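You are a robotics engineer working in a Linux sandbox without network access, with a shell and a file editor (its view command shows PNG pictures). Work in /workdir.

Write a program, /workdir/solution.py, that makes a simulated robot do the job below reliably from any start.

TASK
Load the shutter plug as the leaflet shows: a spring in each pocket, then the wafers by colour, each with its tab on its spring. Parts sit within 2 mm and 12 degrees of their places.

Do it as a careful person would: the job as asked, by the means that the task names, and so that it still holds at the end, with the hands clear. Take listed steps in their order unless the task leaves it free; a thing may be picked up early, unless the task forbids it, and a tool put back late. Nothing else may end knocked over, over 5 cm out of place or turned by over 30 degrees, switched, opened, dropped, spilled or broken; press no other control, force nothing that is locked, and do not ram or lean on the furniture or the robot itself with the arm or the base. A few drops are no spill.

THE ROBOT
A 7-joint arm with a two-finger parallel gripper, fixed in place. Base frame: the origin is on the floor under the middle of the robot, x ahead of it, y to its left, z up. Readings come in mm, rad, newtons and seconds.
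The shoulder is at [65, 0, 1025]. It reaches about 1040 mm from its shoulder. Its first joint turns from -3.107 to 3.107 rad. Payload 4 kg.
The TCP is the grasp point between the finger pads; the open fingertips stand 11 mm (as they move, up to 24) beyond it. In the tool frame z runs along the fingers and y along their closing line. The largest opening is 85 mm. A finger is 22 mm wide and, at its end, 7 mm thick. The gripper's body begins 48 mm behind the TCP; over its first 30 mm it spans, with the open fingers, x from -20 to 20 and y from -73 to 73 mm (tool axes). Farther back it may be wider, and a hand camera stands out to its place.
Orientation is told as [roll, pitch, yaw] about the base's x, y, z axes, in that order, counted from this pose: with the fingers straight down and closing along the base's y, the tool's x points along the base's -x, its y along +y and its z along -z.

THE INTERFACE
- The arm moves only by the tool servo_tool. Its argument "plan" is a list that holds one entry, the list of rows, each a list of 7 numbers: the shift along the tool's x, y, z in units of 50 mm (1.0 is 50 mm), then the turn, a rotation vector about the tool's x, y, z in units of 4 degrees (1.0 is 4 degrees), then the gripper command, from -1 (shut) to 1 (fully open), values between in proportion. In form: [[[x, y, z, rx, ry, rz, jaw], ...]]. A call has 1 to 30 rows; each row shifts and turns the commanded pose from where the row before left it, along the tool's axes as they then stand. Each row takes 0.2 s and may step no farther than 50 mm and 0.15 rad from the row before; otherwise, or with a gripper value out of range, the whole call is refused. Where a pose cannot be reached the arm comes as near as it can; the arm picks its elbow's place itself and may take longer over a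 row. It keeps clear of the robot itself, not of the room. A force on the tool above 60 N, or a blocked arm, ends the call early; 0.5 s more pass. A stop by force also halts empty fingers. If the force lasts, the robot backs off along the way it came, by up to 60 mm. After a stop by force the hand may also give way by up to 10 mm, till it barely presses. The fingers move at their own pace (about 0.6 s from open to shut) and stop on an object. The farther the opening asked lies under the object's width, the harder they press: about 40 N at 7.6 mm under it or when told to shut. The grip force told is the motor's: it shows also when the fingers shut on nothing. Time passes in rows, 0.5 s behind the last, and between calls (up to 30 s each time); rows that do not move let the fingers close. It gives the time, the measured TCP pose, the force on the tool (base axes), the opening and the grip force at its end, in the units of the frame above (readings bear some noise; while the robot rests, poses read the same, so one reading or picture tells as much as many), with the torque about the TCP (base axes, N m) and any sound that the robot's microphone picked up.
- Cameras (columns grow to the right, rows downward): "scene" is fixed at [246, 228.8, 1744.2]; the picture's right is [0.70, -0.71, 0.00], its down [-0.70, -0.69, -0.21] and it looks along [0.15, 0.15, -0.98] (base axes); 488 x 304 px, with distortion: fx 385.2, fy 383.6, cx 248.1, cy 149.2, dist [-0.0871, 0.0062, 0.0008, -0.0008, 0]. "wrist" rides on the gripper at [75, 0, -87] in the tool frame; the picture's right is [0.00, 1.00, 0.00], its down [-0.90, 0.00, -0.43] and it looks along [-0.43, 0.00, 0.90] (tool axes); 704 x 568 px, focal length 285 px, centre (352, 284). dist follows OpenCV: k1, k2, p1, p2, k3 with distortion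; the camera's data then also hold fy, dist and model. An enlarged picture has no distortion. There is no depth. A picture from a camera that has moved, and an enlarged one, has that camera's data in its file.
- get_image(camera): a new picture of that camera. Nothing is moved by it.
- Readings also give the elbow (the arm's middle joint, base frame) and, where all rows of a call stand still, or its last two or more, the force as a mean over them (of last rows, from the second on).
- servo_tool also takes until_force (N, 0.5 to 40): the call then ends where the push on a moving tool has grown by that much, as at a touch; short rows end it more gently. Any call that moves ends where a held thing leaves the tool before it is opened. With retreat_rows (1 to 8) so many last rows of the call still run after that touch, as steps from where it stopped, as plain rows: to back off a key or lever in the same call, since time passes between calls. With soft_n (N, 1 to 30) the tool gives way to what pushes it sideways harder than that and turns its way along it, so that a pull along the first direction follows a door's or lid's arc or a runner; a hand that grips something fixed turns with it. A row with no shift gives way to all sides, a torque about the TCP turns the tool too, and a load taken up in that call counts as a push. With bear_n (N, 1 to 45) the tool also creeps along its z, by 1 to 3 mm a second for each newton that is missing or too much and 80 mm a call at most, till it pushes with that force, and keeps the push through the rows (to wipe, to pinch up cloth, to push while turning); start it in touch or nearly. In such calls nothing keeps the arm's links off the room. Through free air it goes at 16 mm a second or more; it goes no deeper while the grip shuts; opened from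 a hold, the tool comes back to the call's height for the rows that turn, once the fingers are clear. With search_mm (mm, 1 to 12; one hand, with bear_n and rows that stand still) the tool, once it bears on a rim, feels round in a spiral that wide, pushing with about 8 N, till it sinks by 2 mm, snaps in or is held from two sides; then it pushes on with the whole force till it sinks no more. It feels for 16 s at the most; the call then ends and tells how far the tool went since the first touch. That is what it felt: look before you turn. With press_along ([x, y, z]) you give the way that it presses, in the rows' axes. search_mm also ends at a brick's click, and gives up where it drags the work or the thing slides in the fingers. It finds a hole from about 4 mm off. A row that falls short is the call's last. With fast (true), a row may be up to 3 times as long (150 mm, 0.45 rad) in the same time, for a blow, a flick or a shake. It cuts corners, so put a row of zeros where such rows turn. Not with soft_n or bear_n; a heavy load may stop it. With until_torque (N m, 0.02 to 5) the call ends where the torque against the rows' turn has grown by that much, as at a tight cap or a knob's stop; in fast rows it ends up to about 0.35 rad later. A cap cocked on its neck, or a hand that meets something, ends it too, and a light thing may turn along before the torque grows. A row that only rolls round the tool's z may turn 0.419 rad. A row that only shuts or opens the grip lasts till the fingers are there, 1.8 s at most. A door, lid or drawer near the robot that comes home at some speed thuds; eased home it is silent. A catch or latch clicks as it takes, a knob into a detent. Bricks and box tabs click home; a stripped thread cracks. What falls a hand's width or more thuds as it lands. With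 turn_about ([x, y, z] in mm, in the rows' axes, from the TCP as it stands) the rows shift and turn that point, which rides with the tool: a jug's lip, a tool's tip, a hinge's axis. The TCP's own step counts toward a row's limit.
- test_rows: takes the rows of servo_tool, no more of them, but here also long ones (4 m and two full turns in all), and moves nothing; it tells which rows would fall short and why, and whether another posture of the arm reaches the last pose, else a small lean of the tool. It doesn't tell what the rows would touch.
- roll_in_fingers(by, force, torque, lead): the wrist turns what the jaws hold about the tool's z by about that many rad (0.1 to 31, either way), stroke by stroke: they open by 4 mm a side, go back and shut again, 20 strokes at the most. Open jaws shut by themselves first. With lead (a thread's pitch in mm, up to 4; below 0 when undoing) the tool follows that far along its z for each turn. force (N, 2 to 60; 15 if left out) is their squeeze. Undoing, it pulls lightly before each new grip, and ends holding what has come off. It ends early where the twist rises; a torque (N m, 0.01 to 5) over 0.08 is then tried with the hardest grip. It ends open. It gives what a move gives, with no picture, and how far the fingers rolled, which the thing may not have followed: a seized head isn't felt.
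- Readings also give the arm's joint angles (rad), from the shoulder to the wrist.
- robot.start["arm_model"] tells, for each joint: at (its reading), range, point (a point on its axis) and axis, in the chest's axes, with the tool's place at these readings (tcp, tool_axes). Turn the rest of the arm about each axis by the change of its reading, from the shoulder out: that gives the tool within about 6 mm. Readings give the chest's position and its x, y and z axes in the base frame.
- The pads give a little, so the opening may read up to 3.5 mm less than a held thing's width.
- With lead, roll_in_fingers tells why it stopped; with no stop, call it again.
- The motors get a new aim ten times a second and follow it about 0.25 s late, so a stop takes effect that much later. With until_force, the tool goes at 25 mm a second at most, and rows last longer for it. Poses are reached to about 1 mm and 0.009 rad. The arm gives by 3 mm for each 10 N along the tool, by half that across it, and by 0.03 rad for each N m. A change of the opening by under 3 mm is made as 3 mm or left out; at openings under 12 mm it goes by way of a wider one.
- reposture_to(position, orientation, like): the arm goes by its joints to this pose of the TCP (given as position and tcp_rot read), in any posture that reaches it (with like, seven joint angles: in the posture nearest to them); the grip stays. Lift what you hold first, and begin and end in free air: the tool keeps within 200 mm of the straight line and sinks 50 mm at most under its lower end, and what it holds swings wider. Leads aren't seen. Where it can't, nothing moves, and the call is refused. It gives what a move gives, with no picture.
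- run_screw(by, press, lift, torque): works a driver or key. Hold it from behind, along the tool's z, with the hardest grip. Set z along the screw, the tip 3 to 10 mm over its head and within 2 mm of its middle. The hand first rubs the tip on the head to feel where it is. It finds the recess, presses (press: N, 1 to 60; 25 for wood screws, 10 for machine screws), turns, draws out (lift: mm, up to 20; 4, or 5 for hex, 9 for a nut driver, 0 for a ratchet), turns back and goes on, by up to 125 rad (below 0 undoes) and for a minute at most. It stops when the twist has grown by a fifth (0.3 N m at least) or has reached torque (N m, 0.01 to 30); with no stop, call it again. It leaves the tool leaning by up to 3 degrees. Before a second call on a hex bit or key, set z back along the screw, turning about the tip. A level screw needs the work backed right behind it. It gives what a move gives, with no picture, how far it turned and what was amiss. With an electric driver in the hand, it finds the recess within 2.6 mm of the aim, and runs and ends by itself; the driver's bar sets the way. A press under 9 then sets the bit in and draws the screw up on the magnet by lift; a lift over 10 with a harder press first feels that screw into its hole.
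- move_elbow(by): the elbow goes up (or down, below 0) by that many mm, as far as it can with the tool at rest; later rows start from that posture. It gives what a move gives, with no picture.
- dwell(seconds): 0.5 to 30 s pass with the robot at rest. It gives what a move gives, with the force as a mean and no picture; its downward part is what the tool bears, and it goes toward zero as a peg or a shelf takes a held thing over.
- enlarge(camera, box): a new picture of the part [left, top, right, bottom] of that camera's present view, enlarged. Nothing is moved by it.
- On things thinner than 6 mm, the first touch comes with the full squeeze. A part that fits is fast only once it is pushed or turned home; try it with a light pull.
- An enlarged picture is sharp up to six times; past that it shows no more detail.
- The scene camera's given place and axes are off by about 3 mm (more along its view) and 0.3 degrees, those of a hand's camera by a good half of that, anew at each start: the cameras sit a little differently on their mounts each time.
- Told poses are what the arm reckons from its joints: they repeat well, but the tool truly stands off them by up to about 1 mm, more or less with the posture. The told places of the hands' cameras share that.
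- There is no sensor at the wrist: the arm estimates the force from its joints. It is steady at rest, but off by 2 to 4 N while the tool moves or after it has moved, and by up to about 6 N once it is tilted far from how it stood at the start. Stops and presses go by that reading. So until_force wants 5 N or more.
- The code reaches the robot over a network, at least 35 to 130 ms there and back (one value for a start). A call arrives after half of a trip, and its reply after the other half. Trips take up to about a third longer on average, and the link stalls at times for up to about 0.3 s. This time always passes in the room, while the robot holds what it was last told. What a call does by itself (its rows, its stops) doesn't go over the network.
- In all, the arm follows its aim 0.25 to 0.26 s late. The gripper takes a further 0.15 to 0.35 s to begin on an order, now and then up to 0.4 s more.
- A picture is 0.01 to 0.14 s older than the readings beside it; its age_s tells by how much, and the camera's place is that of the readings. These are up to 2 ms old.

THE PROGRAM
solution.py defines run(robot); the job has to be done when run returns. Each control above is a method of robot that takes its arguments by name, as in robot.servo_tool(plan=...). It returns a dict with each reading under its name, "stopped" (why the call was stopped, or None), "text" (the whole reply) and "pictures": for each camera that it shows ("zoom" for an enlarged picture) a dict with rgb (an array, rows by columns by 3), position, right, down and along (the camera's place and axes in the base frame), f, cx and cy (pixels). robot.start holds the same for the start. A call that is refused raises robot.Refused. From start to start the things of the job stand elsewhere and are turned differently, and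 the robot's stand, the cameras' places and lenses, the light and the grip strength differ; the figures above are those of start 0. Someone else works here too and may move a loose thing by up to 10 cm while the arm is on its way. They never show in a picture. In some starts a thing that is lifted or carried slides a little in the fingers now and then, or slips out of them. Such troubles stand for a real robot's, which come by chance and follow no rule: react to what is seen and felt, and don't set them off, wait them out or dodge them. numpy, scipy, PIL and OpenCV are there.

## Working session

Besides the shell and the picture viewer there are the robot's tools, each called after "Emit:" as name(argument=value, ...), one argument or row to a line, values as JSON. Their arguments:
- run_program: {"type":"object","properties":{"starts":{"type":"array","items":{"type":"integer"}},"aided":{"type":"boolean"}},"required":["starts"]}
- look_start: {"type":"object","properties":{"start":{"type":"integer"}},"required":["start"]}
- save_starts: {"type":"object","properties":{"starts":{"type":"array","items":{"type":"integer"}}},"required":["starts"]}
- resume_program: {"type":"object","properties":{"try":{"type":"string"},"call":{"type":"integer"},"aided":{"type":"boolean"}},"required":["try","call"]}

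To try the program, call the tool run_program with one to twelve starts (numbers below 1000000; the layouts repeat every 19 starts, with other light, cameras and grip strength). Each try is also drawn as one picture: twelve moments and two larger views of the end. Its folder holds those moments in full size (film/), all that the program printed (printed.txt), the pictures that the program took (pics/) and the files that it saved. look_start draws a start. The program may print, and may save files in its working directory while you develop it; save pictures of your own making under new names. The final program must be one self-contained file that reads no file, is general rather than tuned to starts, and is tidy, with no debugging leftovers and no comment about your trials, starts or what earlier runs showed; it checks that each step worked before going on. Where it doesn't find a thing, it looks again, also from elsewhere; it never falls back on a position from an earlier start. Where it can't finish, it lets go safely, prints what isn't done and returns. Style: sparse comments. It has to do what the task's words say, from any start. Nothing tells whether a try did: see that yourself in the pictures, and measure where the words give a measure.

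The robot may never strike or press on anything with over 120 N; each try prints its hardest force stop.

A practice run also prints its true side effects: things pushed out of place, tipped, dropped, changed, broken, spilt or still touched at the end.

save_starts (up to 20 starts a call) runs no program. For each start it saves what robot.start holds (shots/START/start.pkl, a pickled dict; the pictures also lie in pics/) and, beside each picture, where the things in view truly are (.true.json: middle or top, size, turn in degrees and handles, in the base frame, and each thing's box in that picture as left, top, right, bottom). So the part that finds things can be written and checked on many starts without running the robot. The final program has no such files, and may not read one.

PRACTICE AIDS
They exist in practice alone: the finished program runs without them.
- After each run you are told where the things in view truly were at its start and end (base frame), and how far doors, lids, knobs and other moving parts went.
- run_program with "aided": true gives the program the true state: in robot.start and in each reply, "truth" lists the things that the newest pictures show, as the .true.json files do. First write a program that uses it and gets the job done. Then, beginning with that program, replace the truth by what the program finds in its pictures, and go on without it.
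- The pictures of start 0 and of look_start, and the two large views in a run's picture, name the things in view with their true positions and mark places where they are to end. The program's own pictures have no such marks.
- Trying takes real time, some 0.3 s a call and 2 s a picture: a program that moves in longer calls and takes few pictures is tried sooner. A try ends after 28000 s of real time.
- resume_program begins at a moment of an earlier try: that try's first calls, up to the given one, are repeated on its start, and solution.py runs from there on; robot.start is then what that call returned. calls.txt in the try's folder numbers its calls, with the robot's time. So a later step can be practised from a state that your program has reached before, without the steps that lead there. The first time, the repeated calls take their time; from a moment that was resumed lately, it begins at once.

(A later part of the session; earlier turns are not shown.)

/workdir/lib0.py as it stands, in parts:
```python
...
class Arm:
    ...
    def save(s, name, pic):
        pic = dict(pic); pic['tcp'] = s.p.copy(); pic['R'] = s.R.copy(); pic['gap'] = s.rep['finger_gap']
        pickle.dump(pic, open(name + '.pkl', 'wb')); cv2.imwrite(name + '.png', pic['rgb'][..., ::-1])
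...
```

View /workdir/runs/070_start2007/film.png

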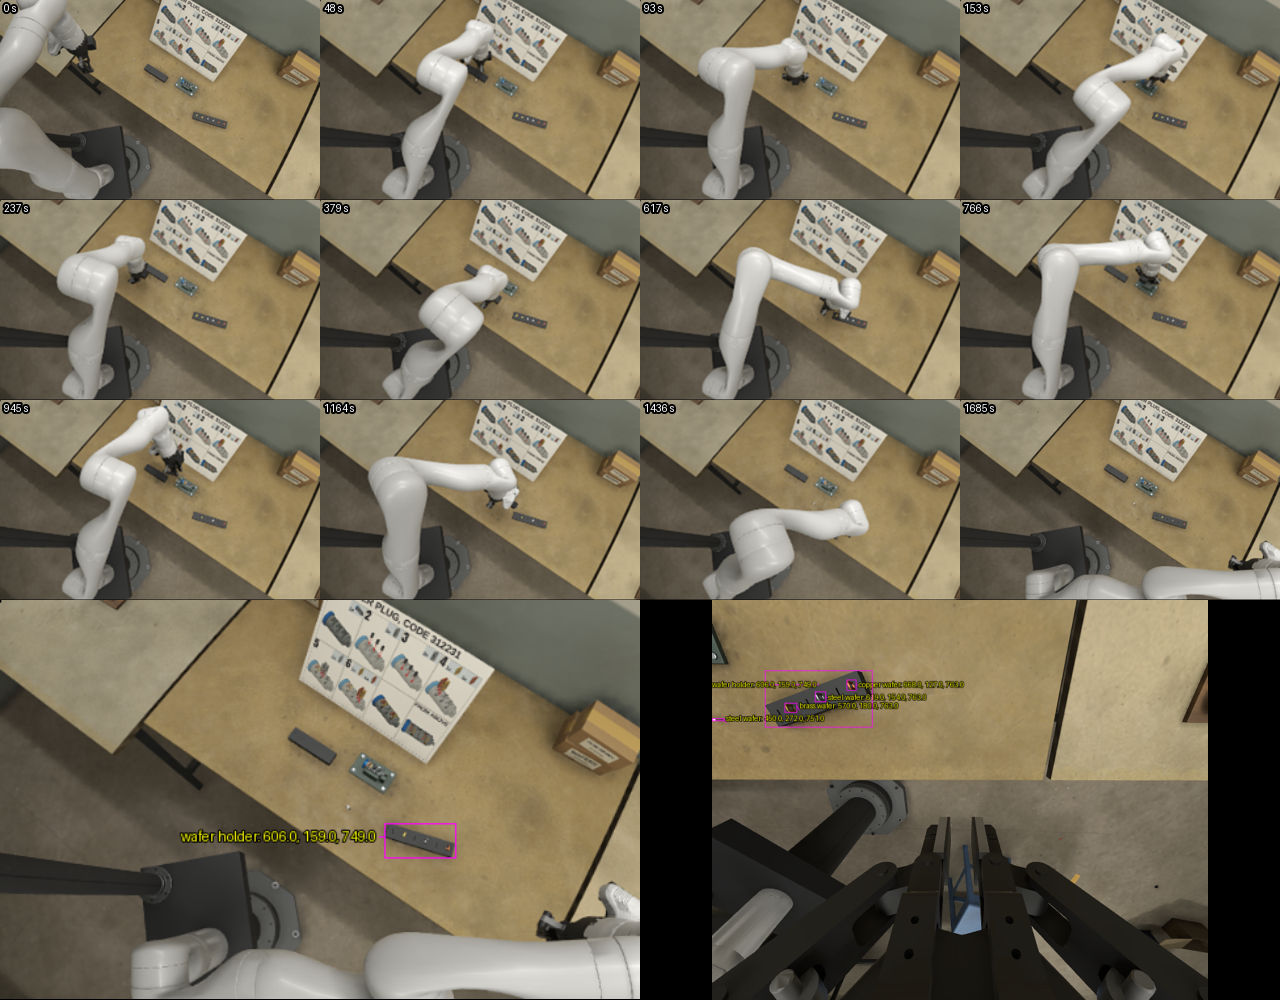

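```bash
cd /workdir && ls runs/070_start2007/pics/*.png | xargs -n1 basename | tr '\n' ' ' | cut -c1-1500; echo; cat runs/070_start2007/pics/050_zoom.json 2>/dev/null | head -30; grep -n "enlarge\|get_image" runs/070_start2007/calls.txt | awk '{printf "%d:%s:%s ", NR, $2, substr($4,1,1)}'
```

```text
000_scene.png 000_wrist.png 001_wrist.png 002_scene.png 004_zoom.png 008_wrist.png 009_zoom.png 013_zoom.png 015_zoom.png 018_wrist.png 020_zoom.png 023_zoom.png 025_zoom.png 040_zoom.png 054_zoom.png 057_zoom.png 074_zoom.png 089_zoom.png 092_zoom.png 094_zoom.png 1001_zoom.png 1003_zoom.png 1005_zoom.png 1008_zoom.png 1010_zoom.png 1012_zoom.png 1014_zoom.png 1016_zoom.png 1018_zoom.png 1020_zoom.png 1022_zoom.png 1024_zoom.png 1026_zoom.png 1028_zoom.png 1030_zoom.png 1032_zoom.png 1034_zoom.png 1036_zoom.png 1038_zoom.png 1040_zoom.png 1042_zoom.png 1044_zoom.png 1046_zoom.png 1048_zoom.png 1050_zoom.png 1052_zoom.png 1054_zoom.png 1056_zoom.png 1058_zoom.png 1060_zoom.png 1062_zoom.png 1064_zoom.png 1066_zoom.png 1068_zoom.png 1070_zoom.png 1072_zoom.png 110_zoom.png 123_zoom.png 125_zoom.png 128_zoom.png 143_zoom.png 153_zoom.png 156_zoom.png 171_zoom.png 173_zoom.png 175_zoom.png 177_zoom.png 193_zoom.png 195_zoom.png 198_zoom.png 200_zoom.png 202_wrist.png 204_zoom.png 225_zoom.png 228_zoom.png 230_zoom.png 232_wrist.png 234_zoom.png 265_zoom.png 291_zoom.png 305_zoom.png 317_zoom.png 319_wrist.png 321_zoom.png 351_zoom.png 379_zoom.png 391_zoom.png 404_zoom.png 407_zoom.png 409_zoom.png 411_zoom.png 413_wrist.png 415_zoom.png 417_zoom.png 419_zoom.png 421_zoom.png 423_zoom.png 427_zoom.png 437_zoom.png 461_zoom.png 463_zoom.png 466_zoom.png 475_zoom.png 497_zoom.png 499_zoom.png 502_zoom.png 515_zoom.png 517_zoom.png 519_zoom.png 521_zoom.png 523_zoom.png 525_wrist.p

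1:0.1:g 2:0.2:g 3:5.0:e 4:9.1:g 5:9.3:e 6:14.4:e 7:15.8:e 8:20.5:g 9:24.1:e 10:29.9:e 11:32.0:e 12:53.1:e 13:71.8:e 14:77.0:e 15:101.1:e 16:121.1:e 17:126.8:e 18:128.8:e 19:154.5:e 20:173.2:e 21:178.9:e 22:180.9:e 23:206.3:e 24:219.7:e 25:224.9:e 26:252.2:e 27:256.1:e 28:261.4:e 29:263.4:e 30:292.5:e 31:296.5:e 32:302.3:e 33:304.4:e 34:307.4:g 35:310.0:e 36:355.2:e 37:359.1:e 38:364.1:e 39:367.3:g 40:369.6:e 41:424.7:e 42:470.9:e 43:495.5:e 44:514.3:e 45:520.2:g 46:522.6:e 47:575.3:e 48:622.6:e 49:644.4:e 50:664.1:e 51:669.0:e 52:670.4:e 53:672.3:e 54:675.2:g 55:677.8:e 56:679.1:e 57:680.5:e 58:681.9:e 59:683.3:e 60:686.1:e 61:705.2:e 62:739.8:e 63:742.1:e 64:749.1:e 65:765.8:e 66:798.0:e 67:800.3:e 68:803.1:e 69:825.2:e 70:827.6:e 71:829.5:e 72:831.2:e 73:833.2:e 74:836.9:g 75:887.0:e 76:888.8:e 77:890.7:e 78:1006.3:e 79:1008.0:e 80:1010.0:e 81:1036.5:e 82:1130.6:g 83:1183.3:e 84:1187.1:e 85:1193.3:g 86:1223.0:e 87:1227.0:e 88:1233.3:g 89:1275.9:e 90:1281.2:e 91:1284.1:g 92:1286.6:e 93:1323.0:e 94:1369.0:e 95:1391.8:e 96:1395.6:e 97:1400.7:e 98:1403.0:e 99:1404.8:e 100:1407.0:e 101:1409.8:e 102:1412.4:e 103:1414.4:e 104:1416.7:e 105:1418.8:e 106:1421.5:e 107:1424.0:e 108:1427.1:e 109:1429.7:e 110:1433.5:e 111:1435.5:e 112:1437.3:e 113:1439.9:e 114:1442.3:e 115:1445.9:e 116:1447.9:e 117:1450.2:e 118:1454.6:e 119:1458.2:e 120:1463.2:e 121:1465.3:e 122:1470.2:e 123:1472.2:e 124:1475.2:e 125:1477.7:e 126:1479.6:e 127:1481.8:e 128:1483.8:e 129:1486.4:e 130:1488.6:e 131:1490.5:e 132:1492.5:e 133:1494.7:e 134:1497.9:e 135:1501.2:e 136:1504.8:e 137:1506.8:e 138:1509.4:e 139:1513.9:e 140:1515.7:e 141:1517.5:e 142:1519.9:e 143:1521.9:e 144:1524.5:e 145:1527.9:e 146:1530.8:e 147:1533.5:e 148:1536.4:e 149:1538.4:e 150:1542.1:e 151:1544.1:e 152:1546.9:e 153:1548.9:e 154:1551.1:e 155:1552.9:e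 156:1555.5:e 157:1557.7:e 158:1559.5:e 159:1561.5:e 160:1563.3:e 161:1567.0:e 162:1570.3:e 163:1572.3:e 164:1576.8:e 165:1578.8:e 166:1581.4:e 167:1585.7:e 168:1587.7:e 169:1590.2:e 170:1592.2:e 171:1595.0:e 172:1598.4:e 173:1601.1:e 174:1603.5:e 175:1606.3:e 176:1608.5:e 177:1612.2:e 178:1614.4:e 179:1616.3:e 180:1618.7:e 181:1620.6:e 182:1622.8:e 183:1624.6:e 184:1627.2:e 185:1629.3:e 186:1631.1:e 187:1632.9:e 188:1636.5:e 189:1639.8:e 190:1641.8:e 191:1643.5:e 192:1647.7:e 193:1649.7:e 194:1652.3:e 195:1656.3:e 196:1658.3:e 197:1660.3:e 198:1663.2:e 199:1666.7:e 200:1669.0:e 201:1671.2:e 202:1674.2:e 203:1676.3:e 
```

```bash
cd /workdir && cat > /tmp/sheet.py <<'E'
import sys,glob,re
from PIL import Image, ImageDraw
d=sys.argv[1]; a,b=int(sys.argv[2]),int(sys.argv[3]); cols=int(sys.argv[4]) if len(sys.argv)>4 else 5
fs=sorted(glob.glob(d+'/pics/*.png'),key=lambda f:int(re.search(r'(\d+)_\w+\.png',f).group(1)))
fs=[f for f in fs if a<=int(re.search(r'(\d+)_\w+\.png',f).group(1))<=b]
w=1800//cols; h=int(w*568/704)
W=Image.new('RGB',(w*cols,h*((len(fs)+cols-1)//cols)))
for i,f in enumerate(fs):
    im=Image.open(f).resize((w,h)); ImageDraw.Draw(im).text((3,3),f.split('/')[-1],fill='red'); W.paste(im,(w*(i%cols),h*(i//cols)))
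W.save('/tmp/m.png'); print([f.split('/')[-1] for f in fs])
E
python3 /tmp/sheet.py runs/070_start2007 497 860 5
```

```text
['497_zoom.png', '499_zoom.png', '502_zoom.png', '515_zoom.png', '517_zoom.png', '519_zoom.png', '521_zoom.png', '523_zoom.png', '525_wrist.png', '553_zoom.png', '555_zoom.png', '557_zoom.png', '618_zoom.png', '620_zoom.png', '622_zoom.png', '633_zoom.png', '696_wrist.png', '730_zoom.png', '732_zoom.png', '734_wrist.png', '753_zoom.png', '756_zoom.png', '758_wrist.png', '783_zoom.png', '785_zoom.png', '787_wrist.png', '789_zoom.png', '815_zoom.png', '841_zoom.png', '853_zoom.png', '855_zoom.png', '857_zoom.png', '859_zoom.png']
```

View /tmp/m.png

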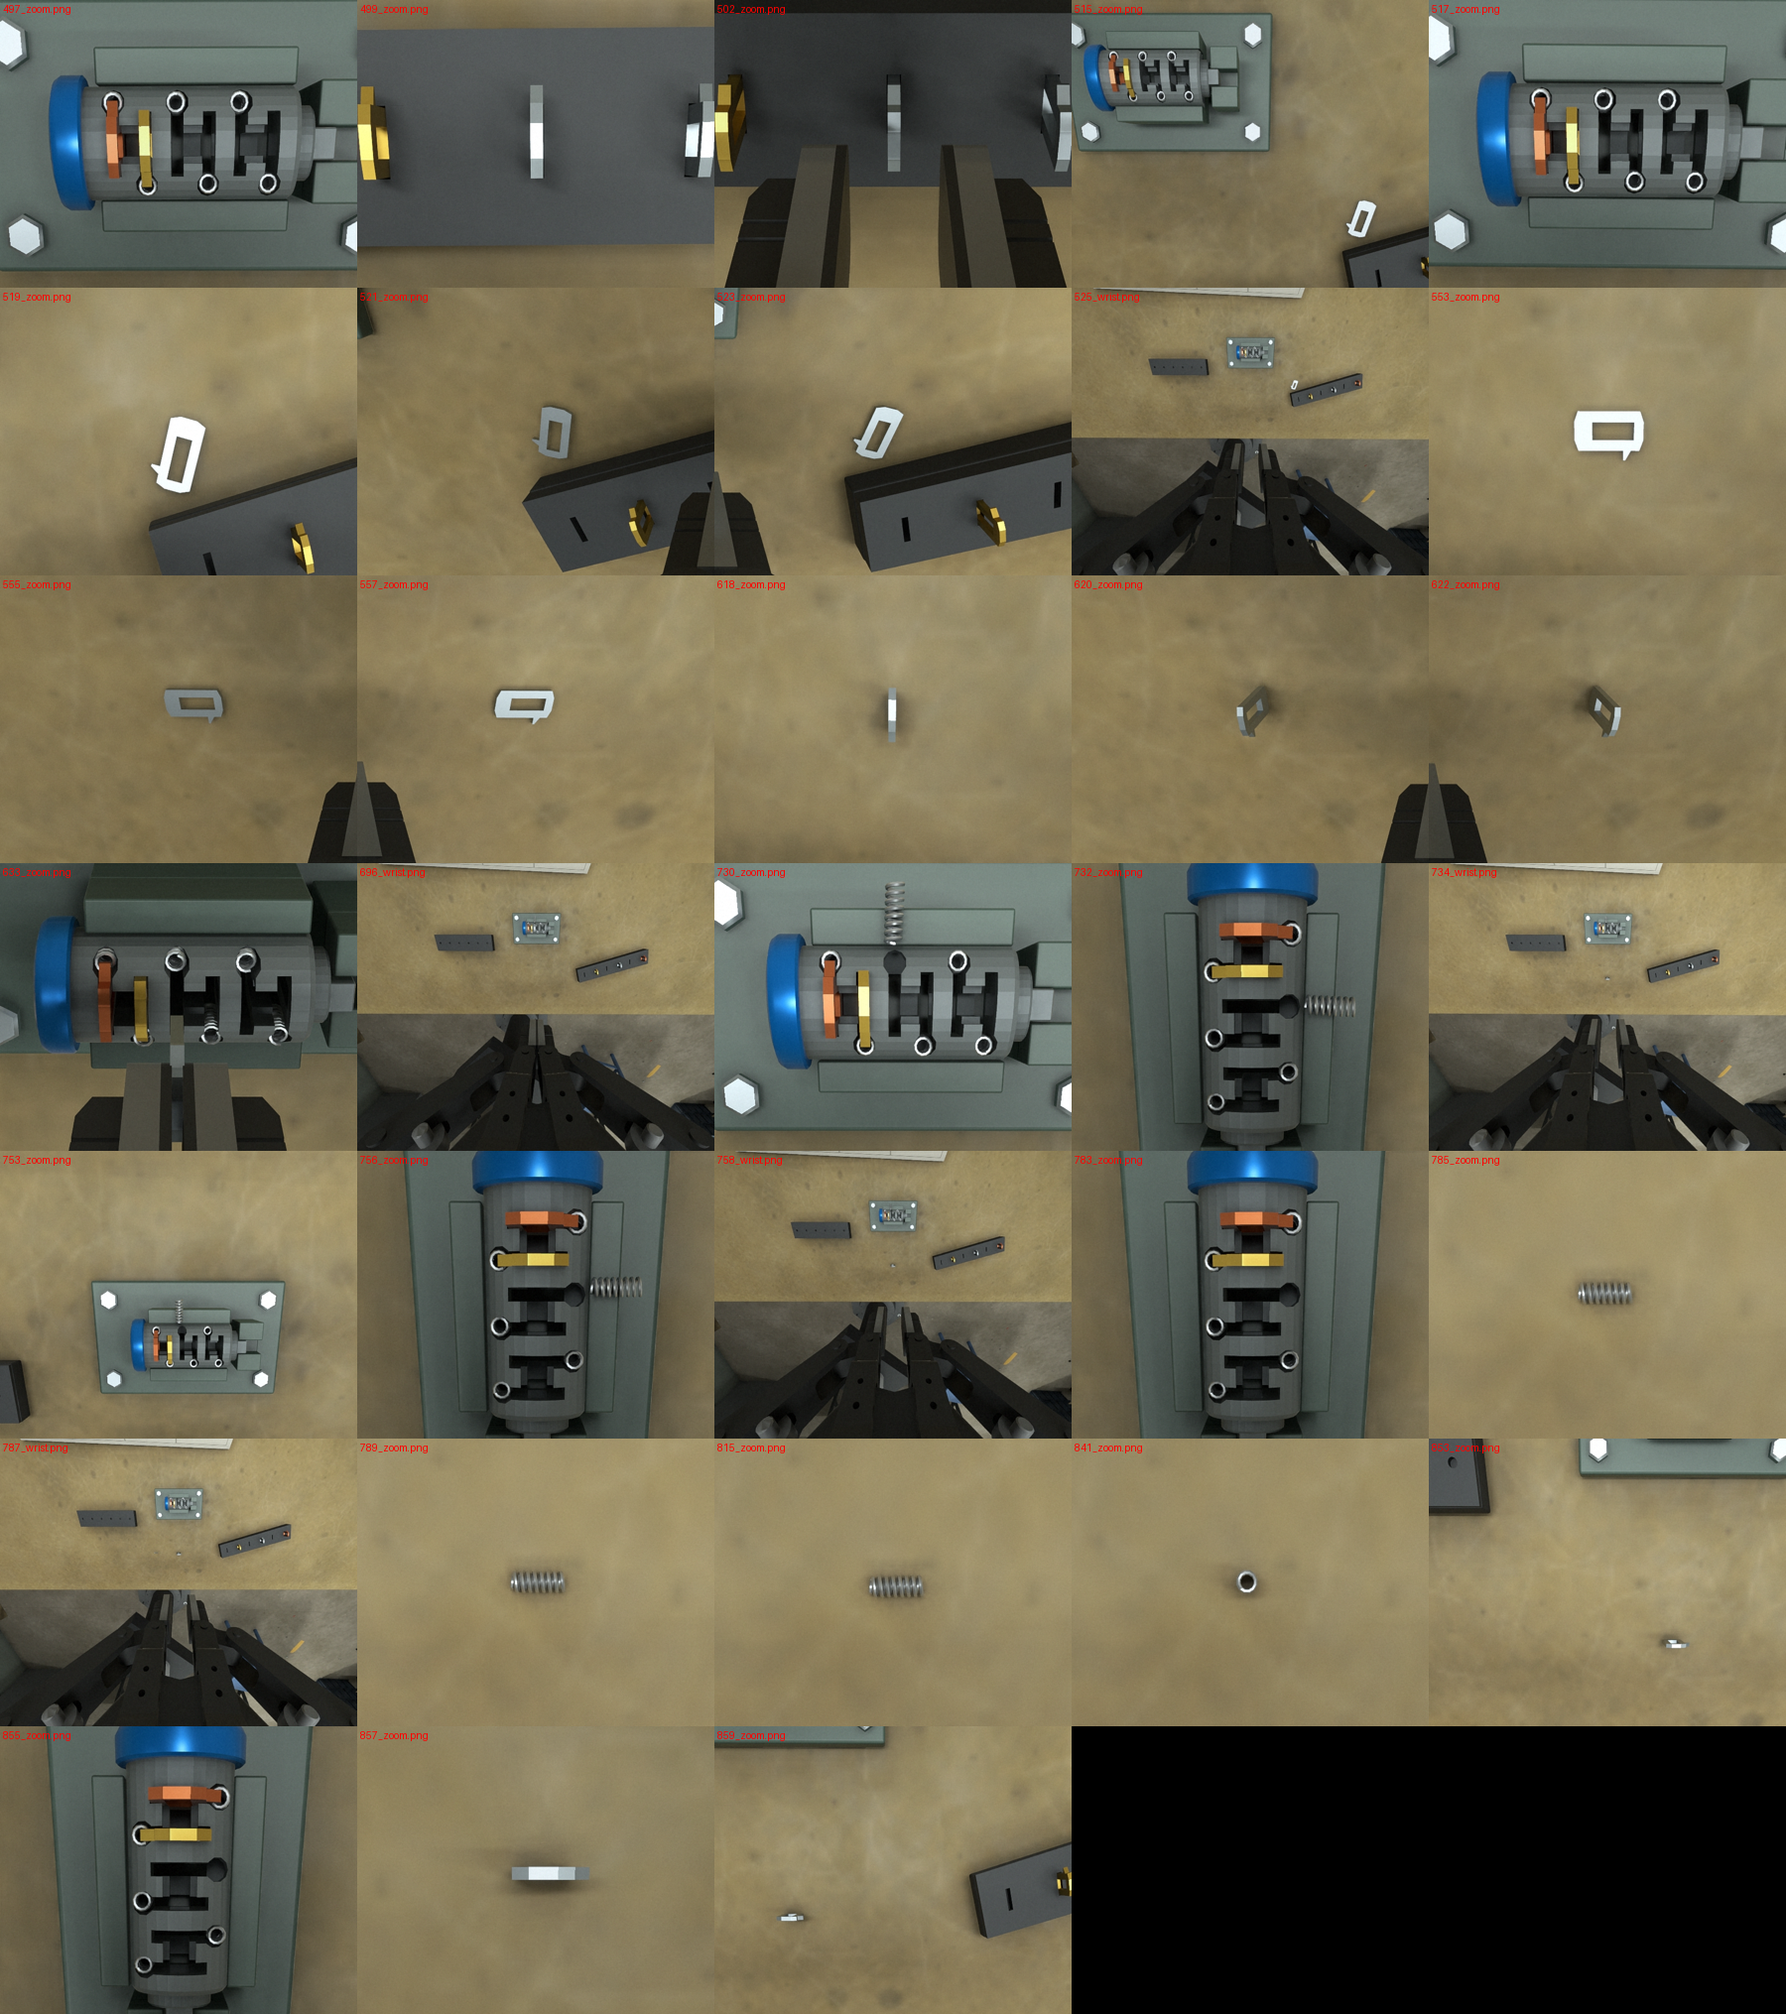

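```bash
cd /workdir && python3 - <<'E'
from PIL import Image, ImageDraw
fs=['618','620','622','633','853','855']
W=Image.new('RGB',(704*3,568*2))
for i,f in enumerate(fs):
    im=Image.open(f'runs/070_start2007/pics/{f}_zoom.png').resize((704,568)); ImageDraw.Draw(im).text((3,3),f,fill='red'); W.paste(im,(704*(i%3),568*(i//3)))
W.save('/tmp/m.png')
E
sed -n '590,665p' runs/070_start2007/calls.txt | awk '{printf "%s:%s:%s ", $1,$2,substr($4,1,1)}'; echo; sed -n '780,800p' runs/070_start2007/calls.txt | awk '{printf "%s:%s:%s ", $1,$2,substr($4,1,1)}'; grep -n "1275.9\|1369.0\|1391.8\|1036.5\|1130.6" runs/070_start2007/calls.txt
```

```text
590:1059.2:s 591:1062.0:s 592:1064.6:s 593:1065.8:s 594:1067.0:s 595:1068.2:s 596:1069.4:s 597:1070.6:s 598:1072.7:s 599:1074.9:s 600:1076.1:s 601:1077.9:s 602:1079.3:s 603:1082.1:s 604:1084.7:s 605:1087.3:s 606:1088.5:s 607:1089.7:s 608:1090.9:s 609:1092.1:s 610:1093.3:s 611:1094.5:s 612:1096.7:s 613:1098.5:s 614:1100.7:s 615:1101.9:s 616:1103.1:s 617:1104.3:s 618:1105.5:s 619:1106.7:s 620:1107.9:s 621:1109.5:s 622:1110.9:s 623:1112.1:s 624:1113.3:s 625:1114.5:s 626:1116.1:s 627:1117.5:s 628:1118.7:s 629:1119.9:s 630:1121.1:s 631:1122.3:s 632:1123.9:s 633:1125.3:s 634:1126.5:s 635:1127.9:s 636:1130.5:s 637:1130.6:g 638:1133.0:s 639:1135.0:s 640:1136.4:s 641:1139.2:s 642:1141.8:s 643:1143.0:s 644:1144.2:s 645:1145.4:s 646:1146.6:s 647:1147.8:s 648:1149.0:s 649:1150.2:s 650:1151.4:s 651:1152.6:s 652:1153.8:s 653:1155.0:s 654:1156.2:s 655:1158.4:s 656:1161.0:s 657:1164.4:s 658:1165.6:s 659:1166.8:s 660:1168.0:s 661:1169.2:s 662:1170.4:s 663:1171.6:s 664:1172.8:s 665:1174.0:s 
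780:1374.1:s 781:1375.5:s 782:1378.3:s 783:1379.7:s 784:1381.5:s 785:1383.7:s 786:1384.9:s 787:1386.3:s 788:1387.9:s 789:1391.7:s 790:1391.8:e 791:1395.5:s 792:1395.6:e 793:1400.6:s 794:1400.7:e 795:1402.9:s 796:1403.0:e 797:1404.7:s 798:1404.8:e 799:1406.9:s 800:1407.0:e 576:576 1036.5 s enlarge
637:637 1130.6 s get_image
722:722 1275.9 s enlarge
778:778 1369.0 s enlarge
790:790 1391.8 s enlarge
```

View /tmp/m.png

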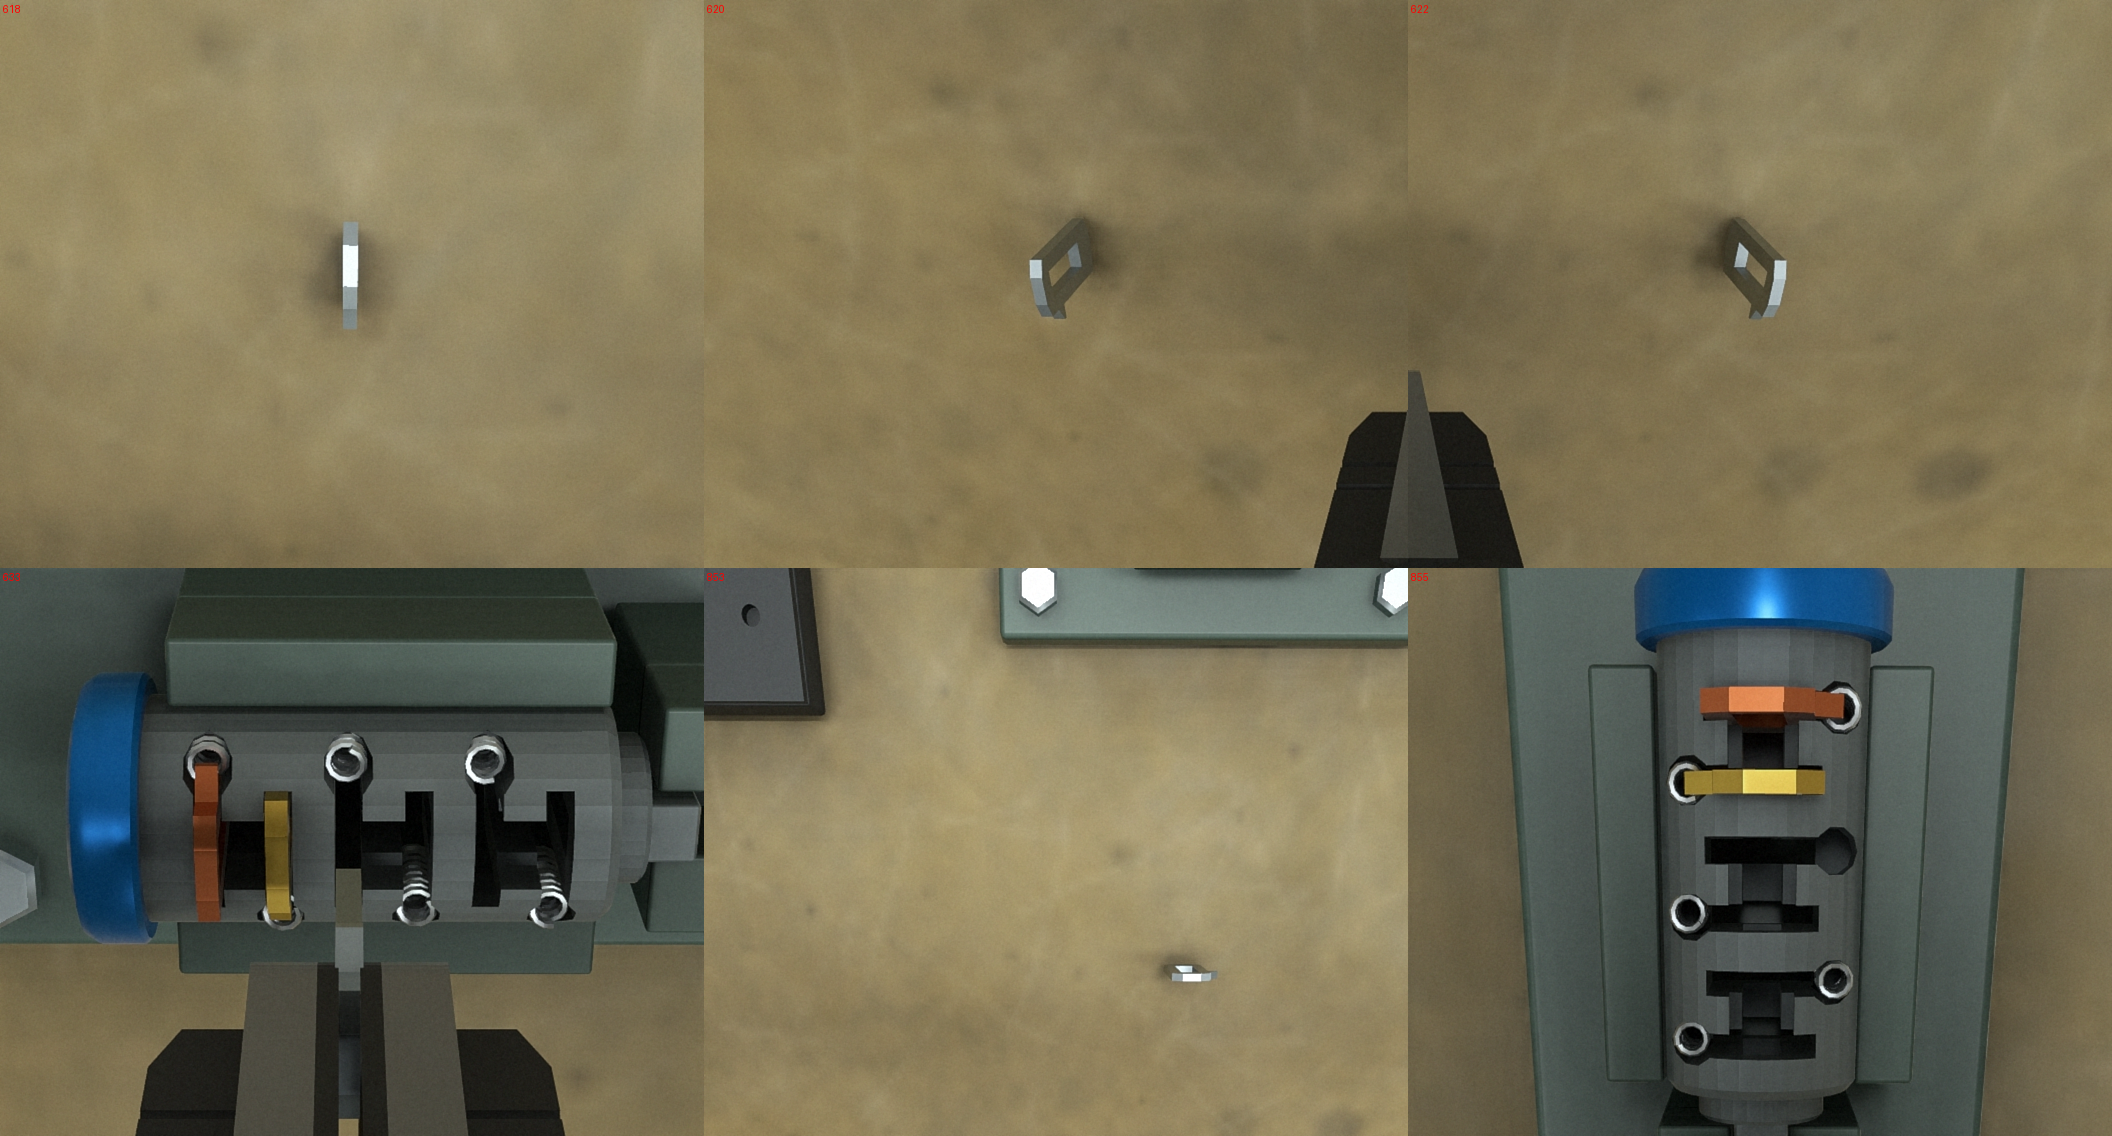

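```bash
cd /workdir && cmp solution.py final_069.py && echo same && wc -l solution.py && ls runs | tail -15 && cat runs/070_start2007/printed.txt | tail -30
```

```text
same
1711 solution.py
069_start122
069_start123
069_start124
070_start2000
070_start2001
070_start2002
070_start2003
070_start2004
070_start2005
070_start2006
070_start2007
070_start2008
070_start2009
070_start2010
070_start2011
Trying again: stopped in row 3: the held thing left the tool; the commanded pose is now the measured one
Trying again: stopped in row 9: the held thing left the tool; the commanded pose is now the measured one
Trying again: stopped in row 6: the held thing left the tool; the commanded pose is now the measured one
Trying again: stopped in row 6: the held thing left the tool; the commanded pose is now the measured one
Trying again: the fingers do not hold the part
Trying again: stopped in row 3: the held thing left the tool; the commanded pose is now the measured one
Trying again: stopped in row 5: the held thing left the tool; the commanded pose is now the measured one
Not done (no further spring was found). Counted from the blue end, springs [3] and wafers [3, 4, 5, 6] are not in.
```

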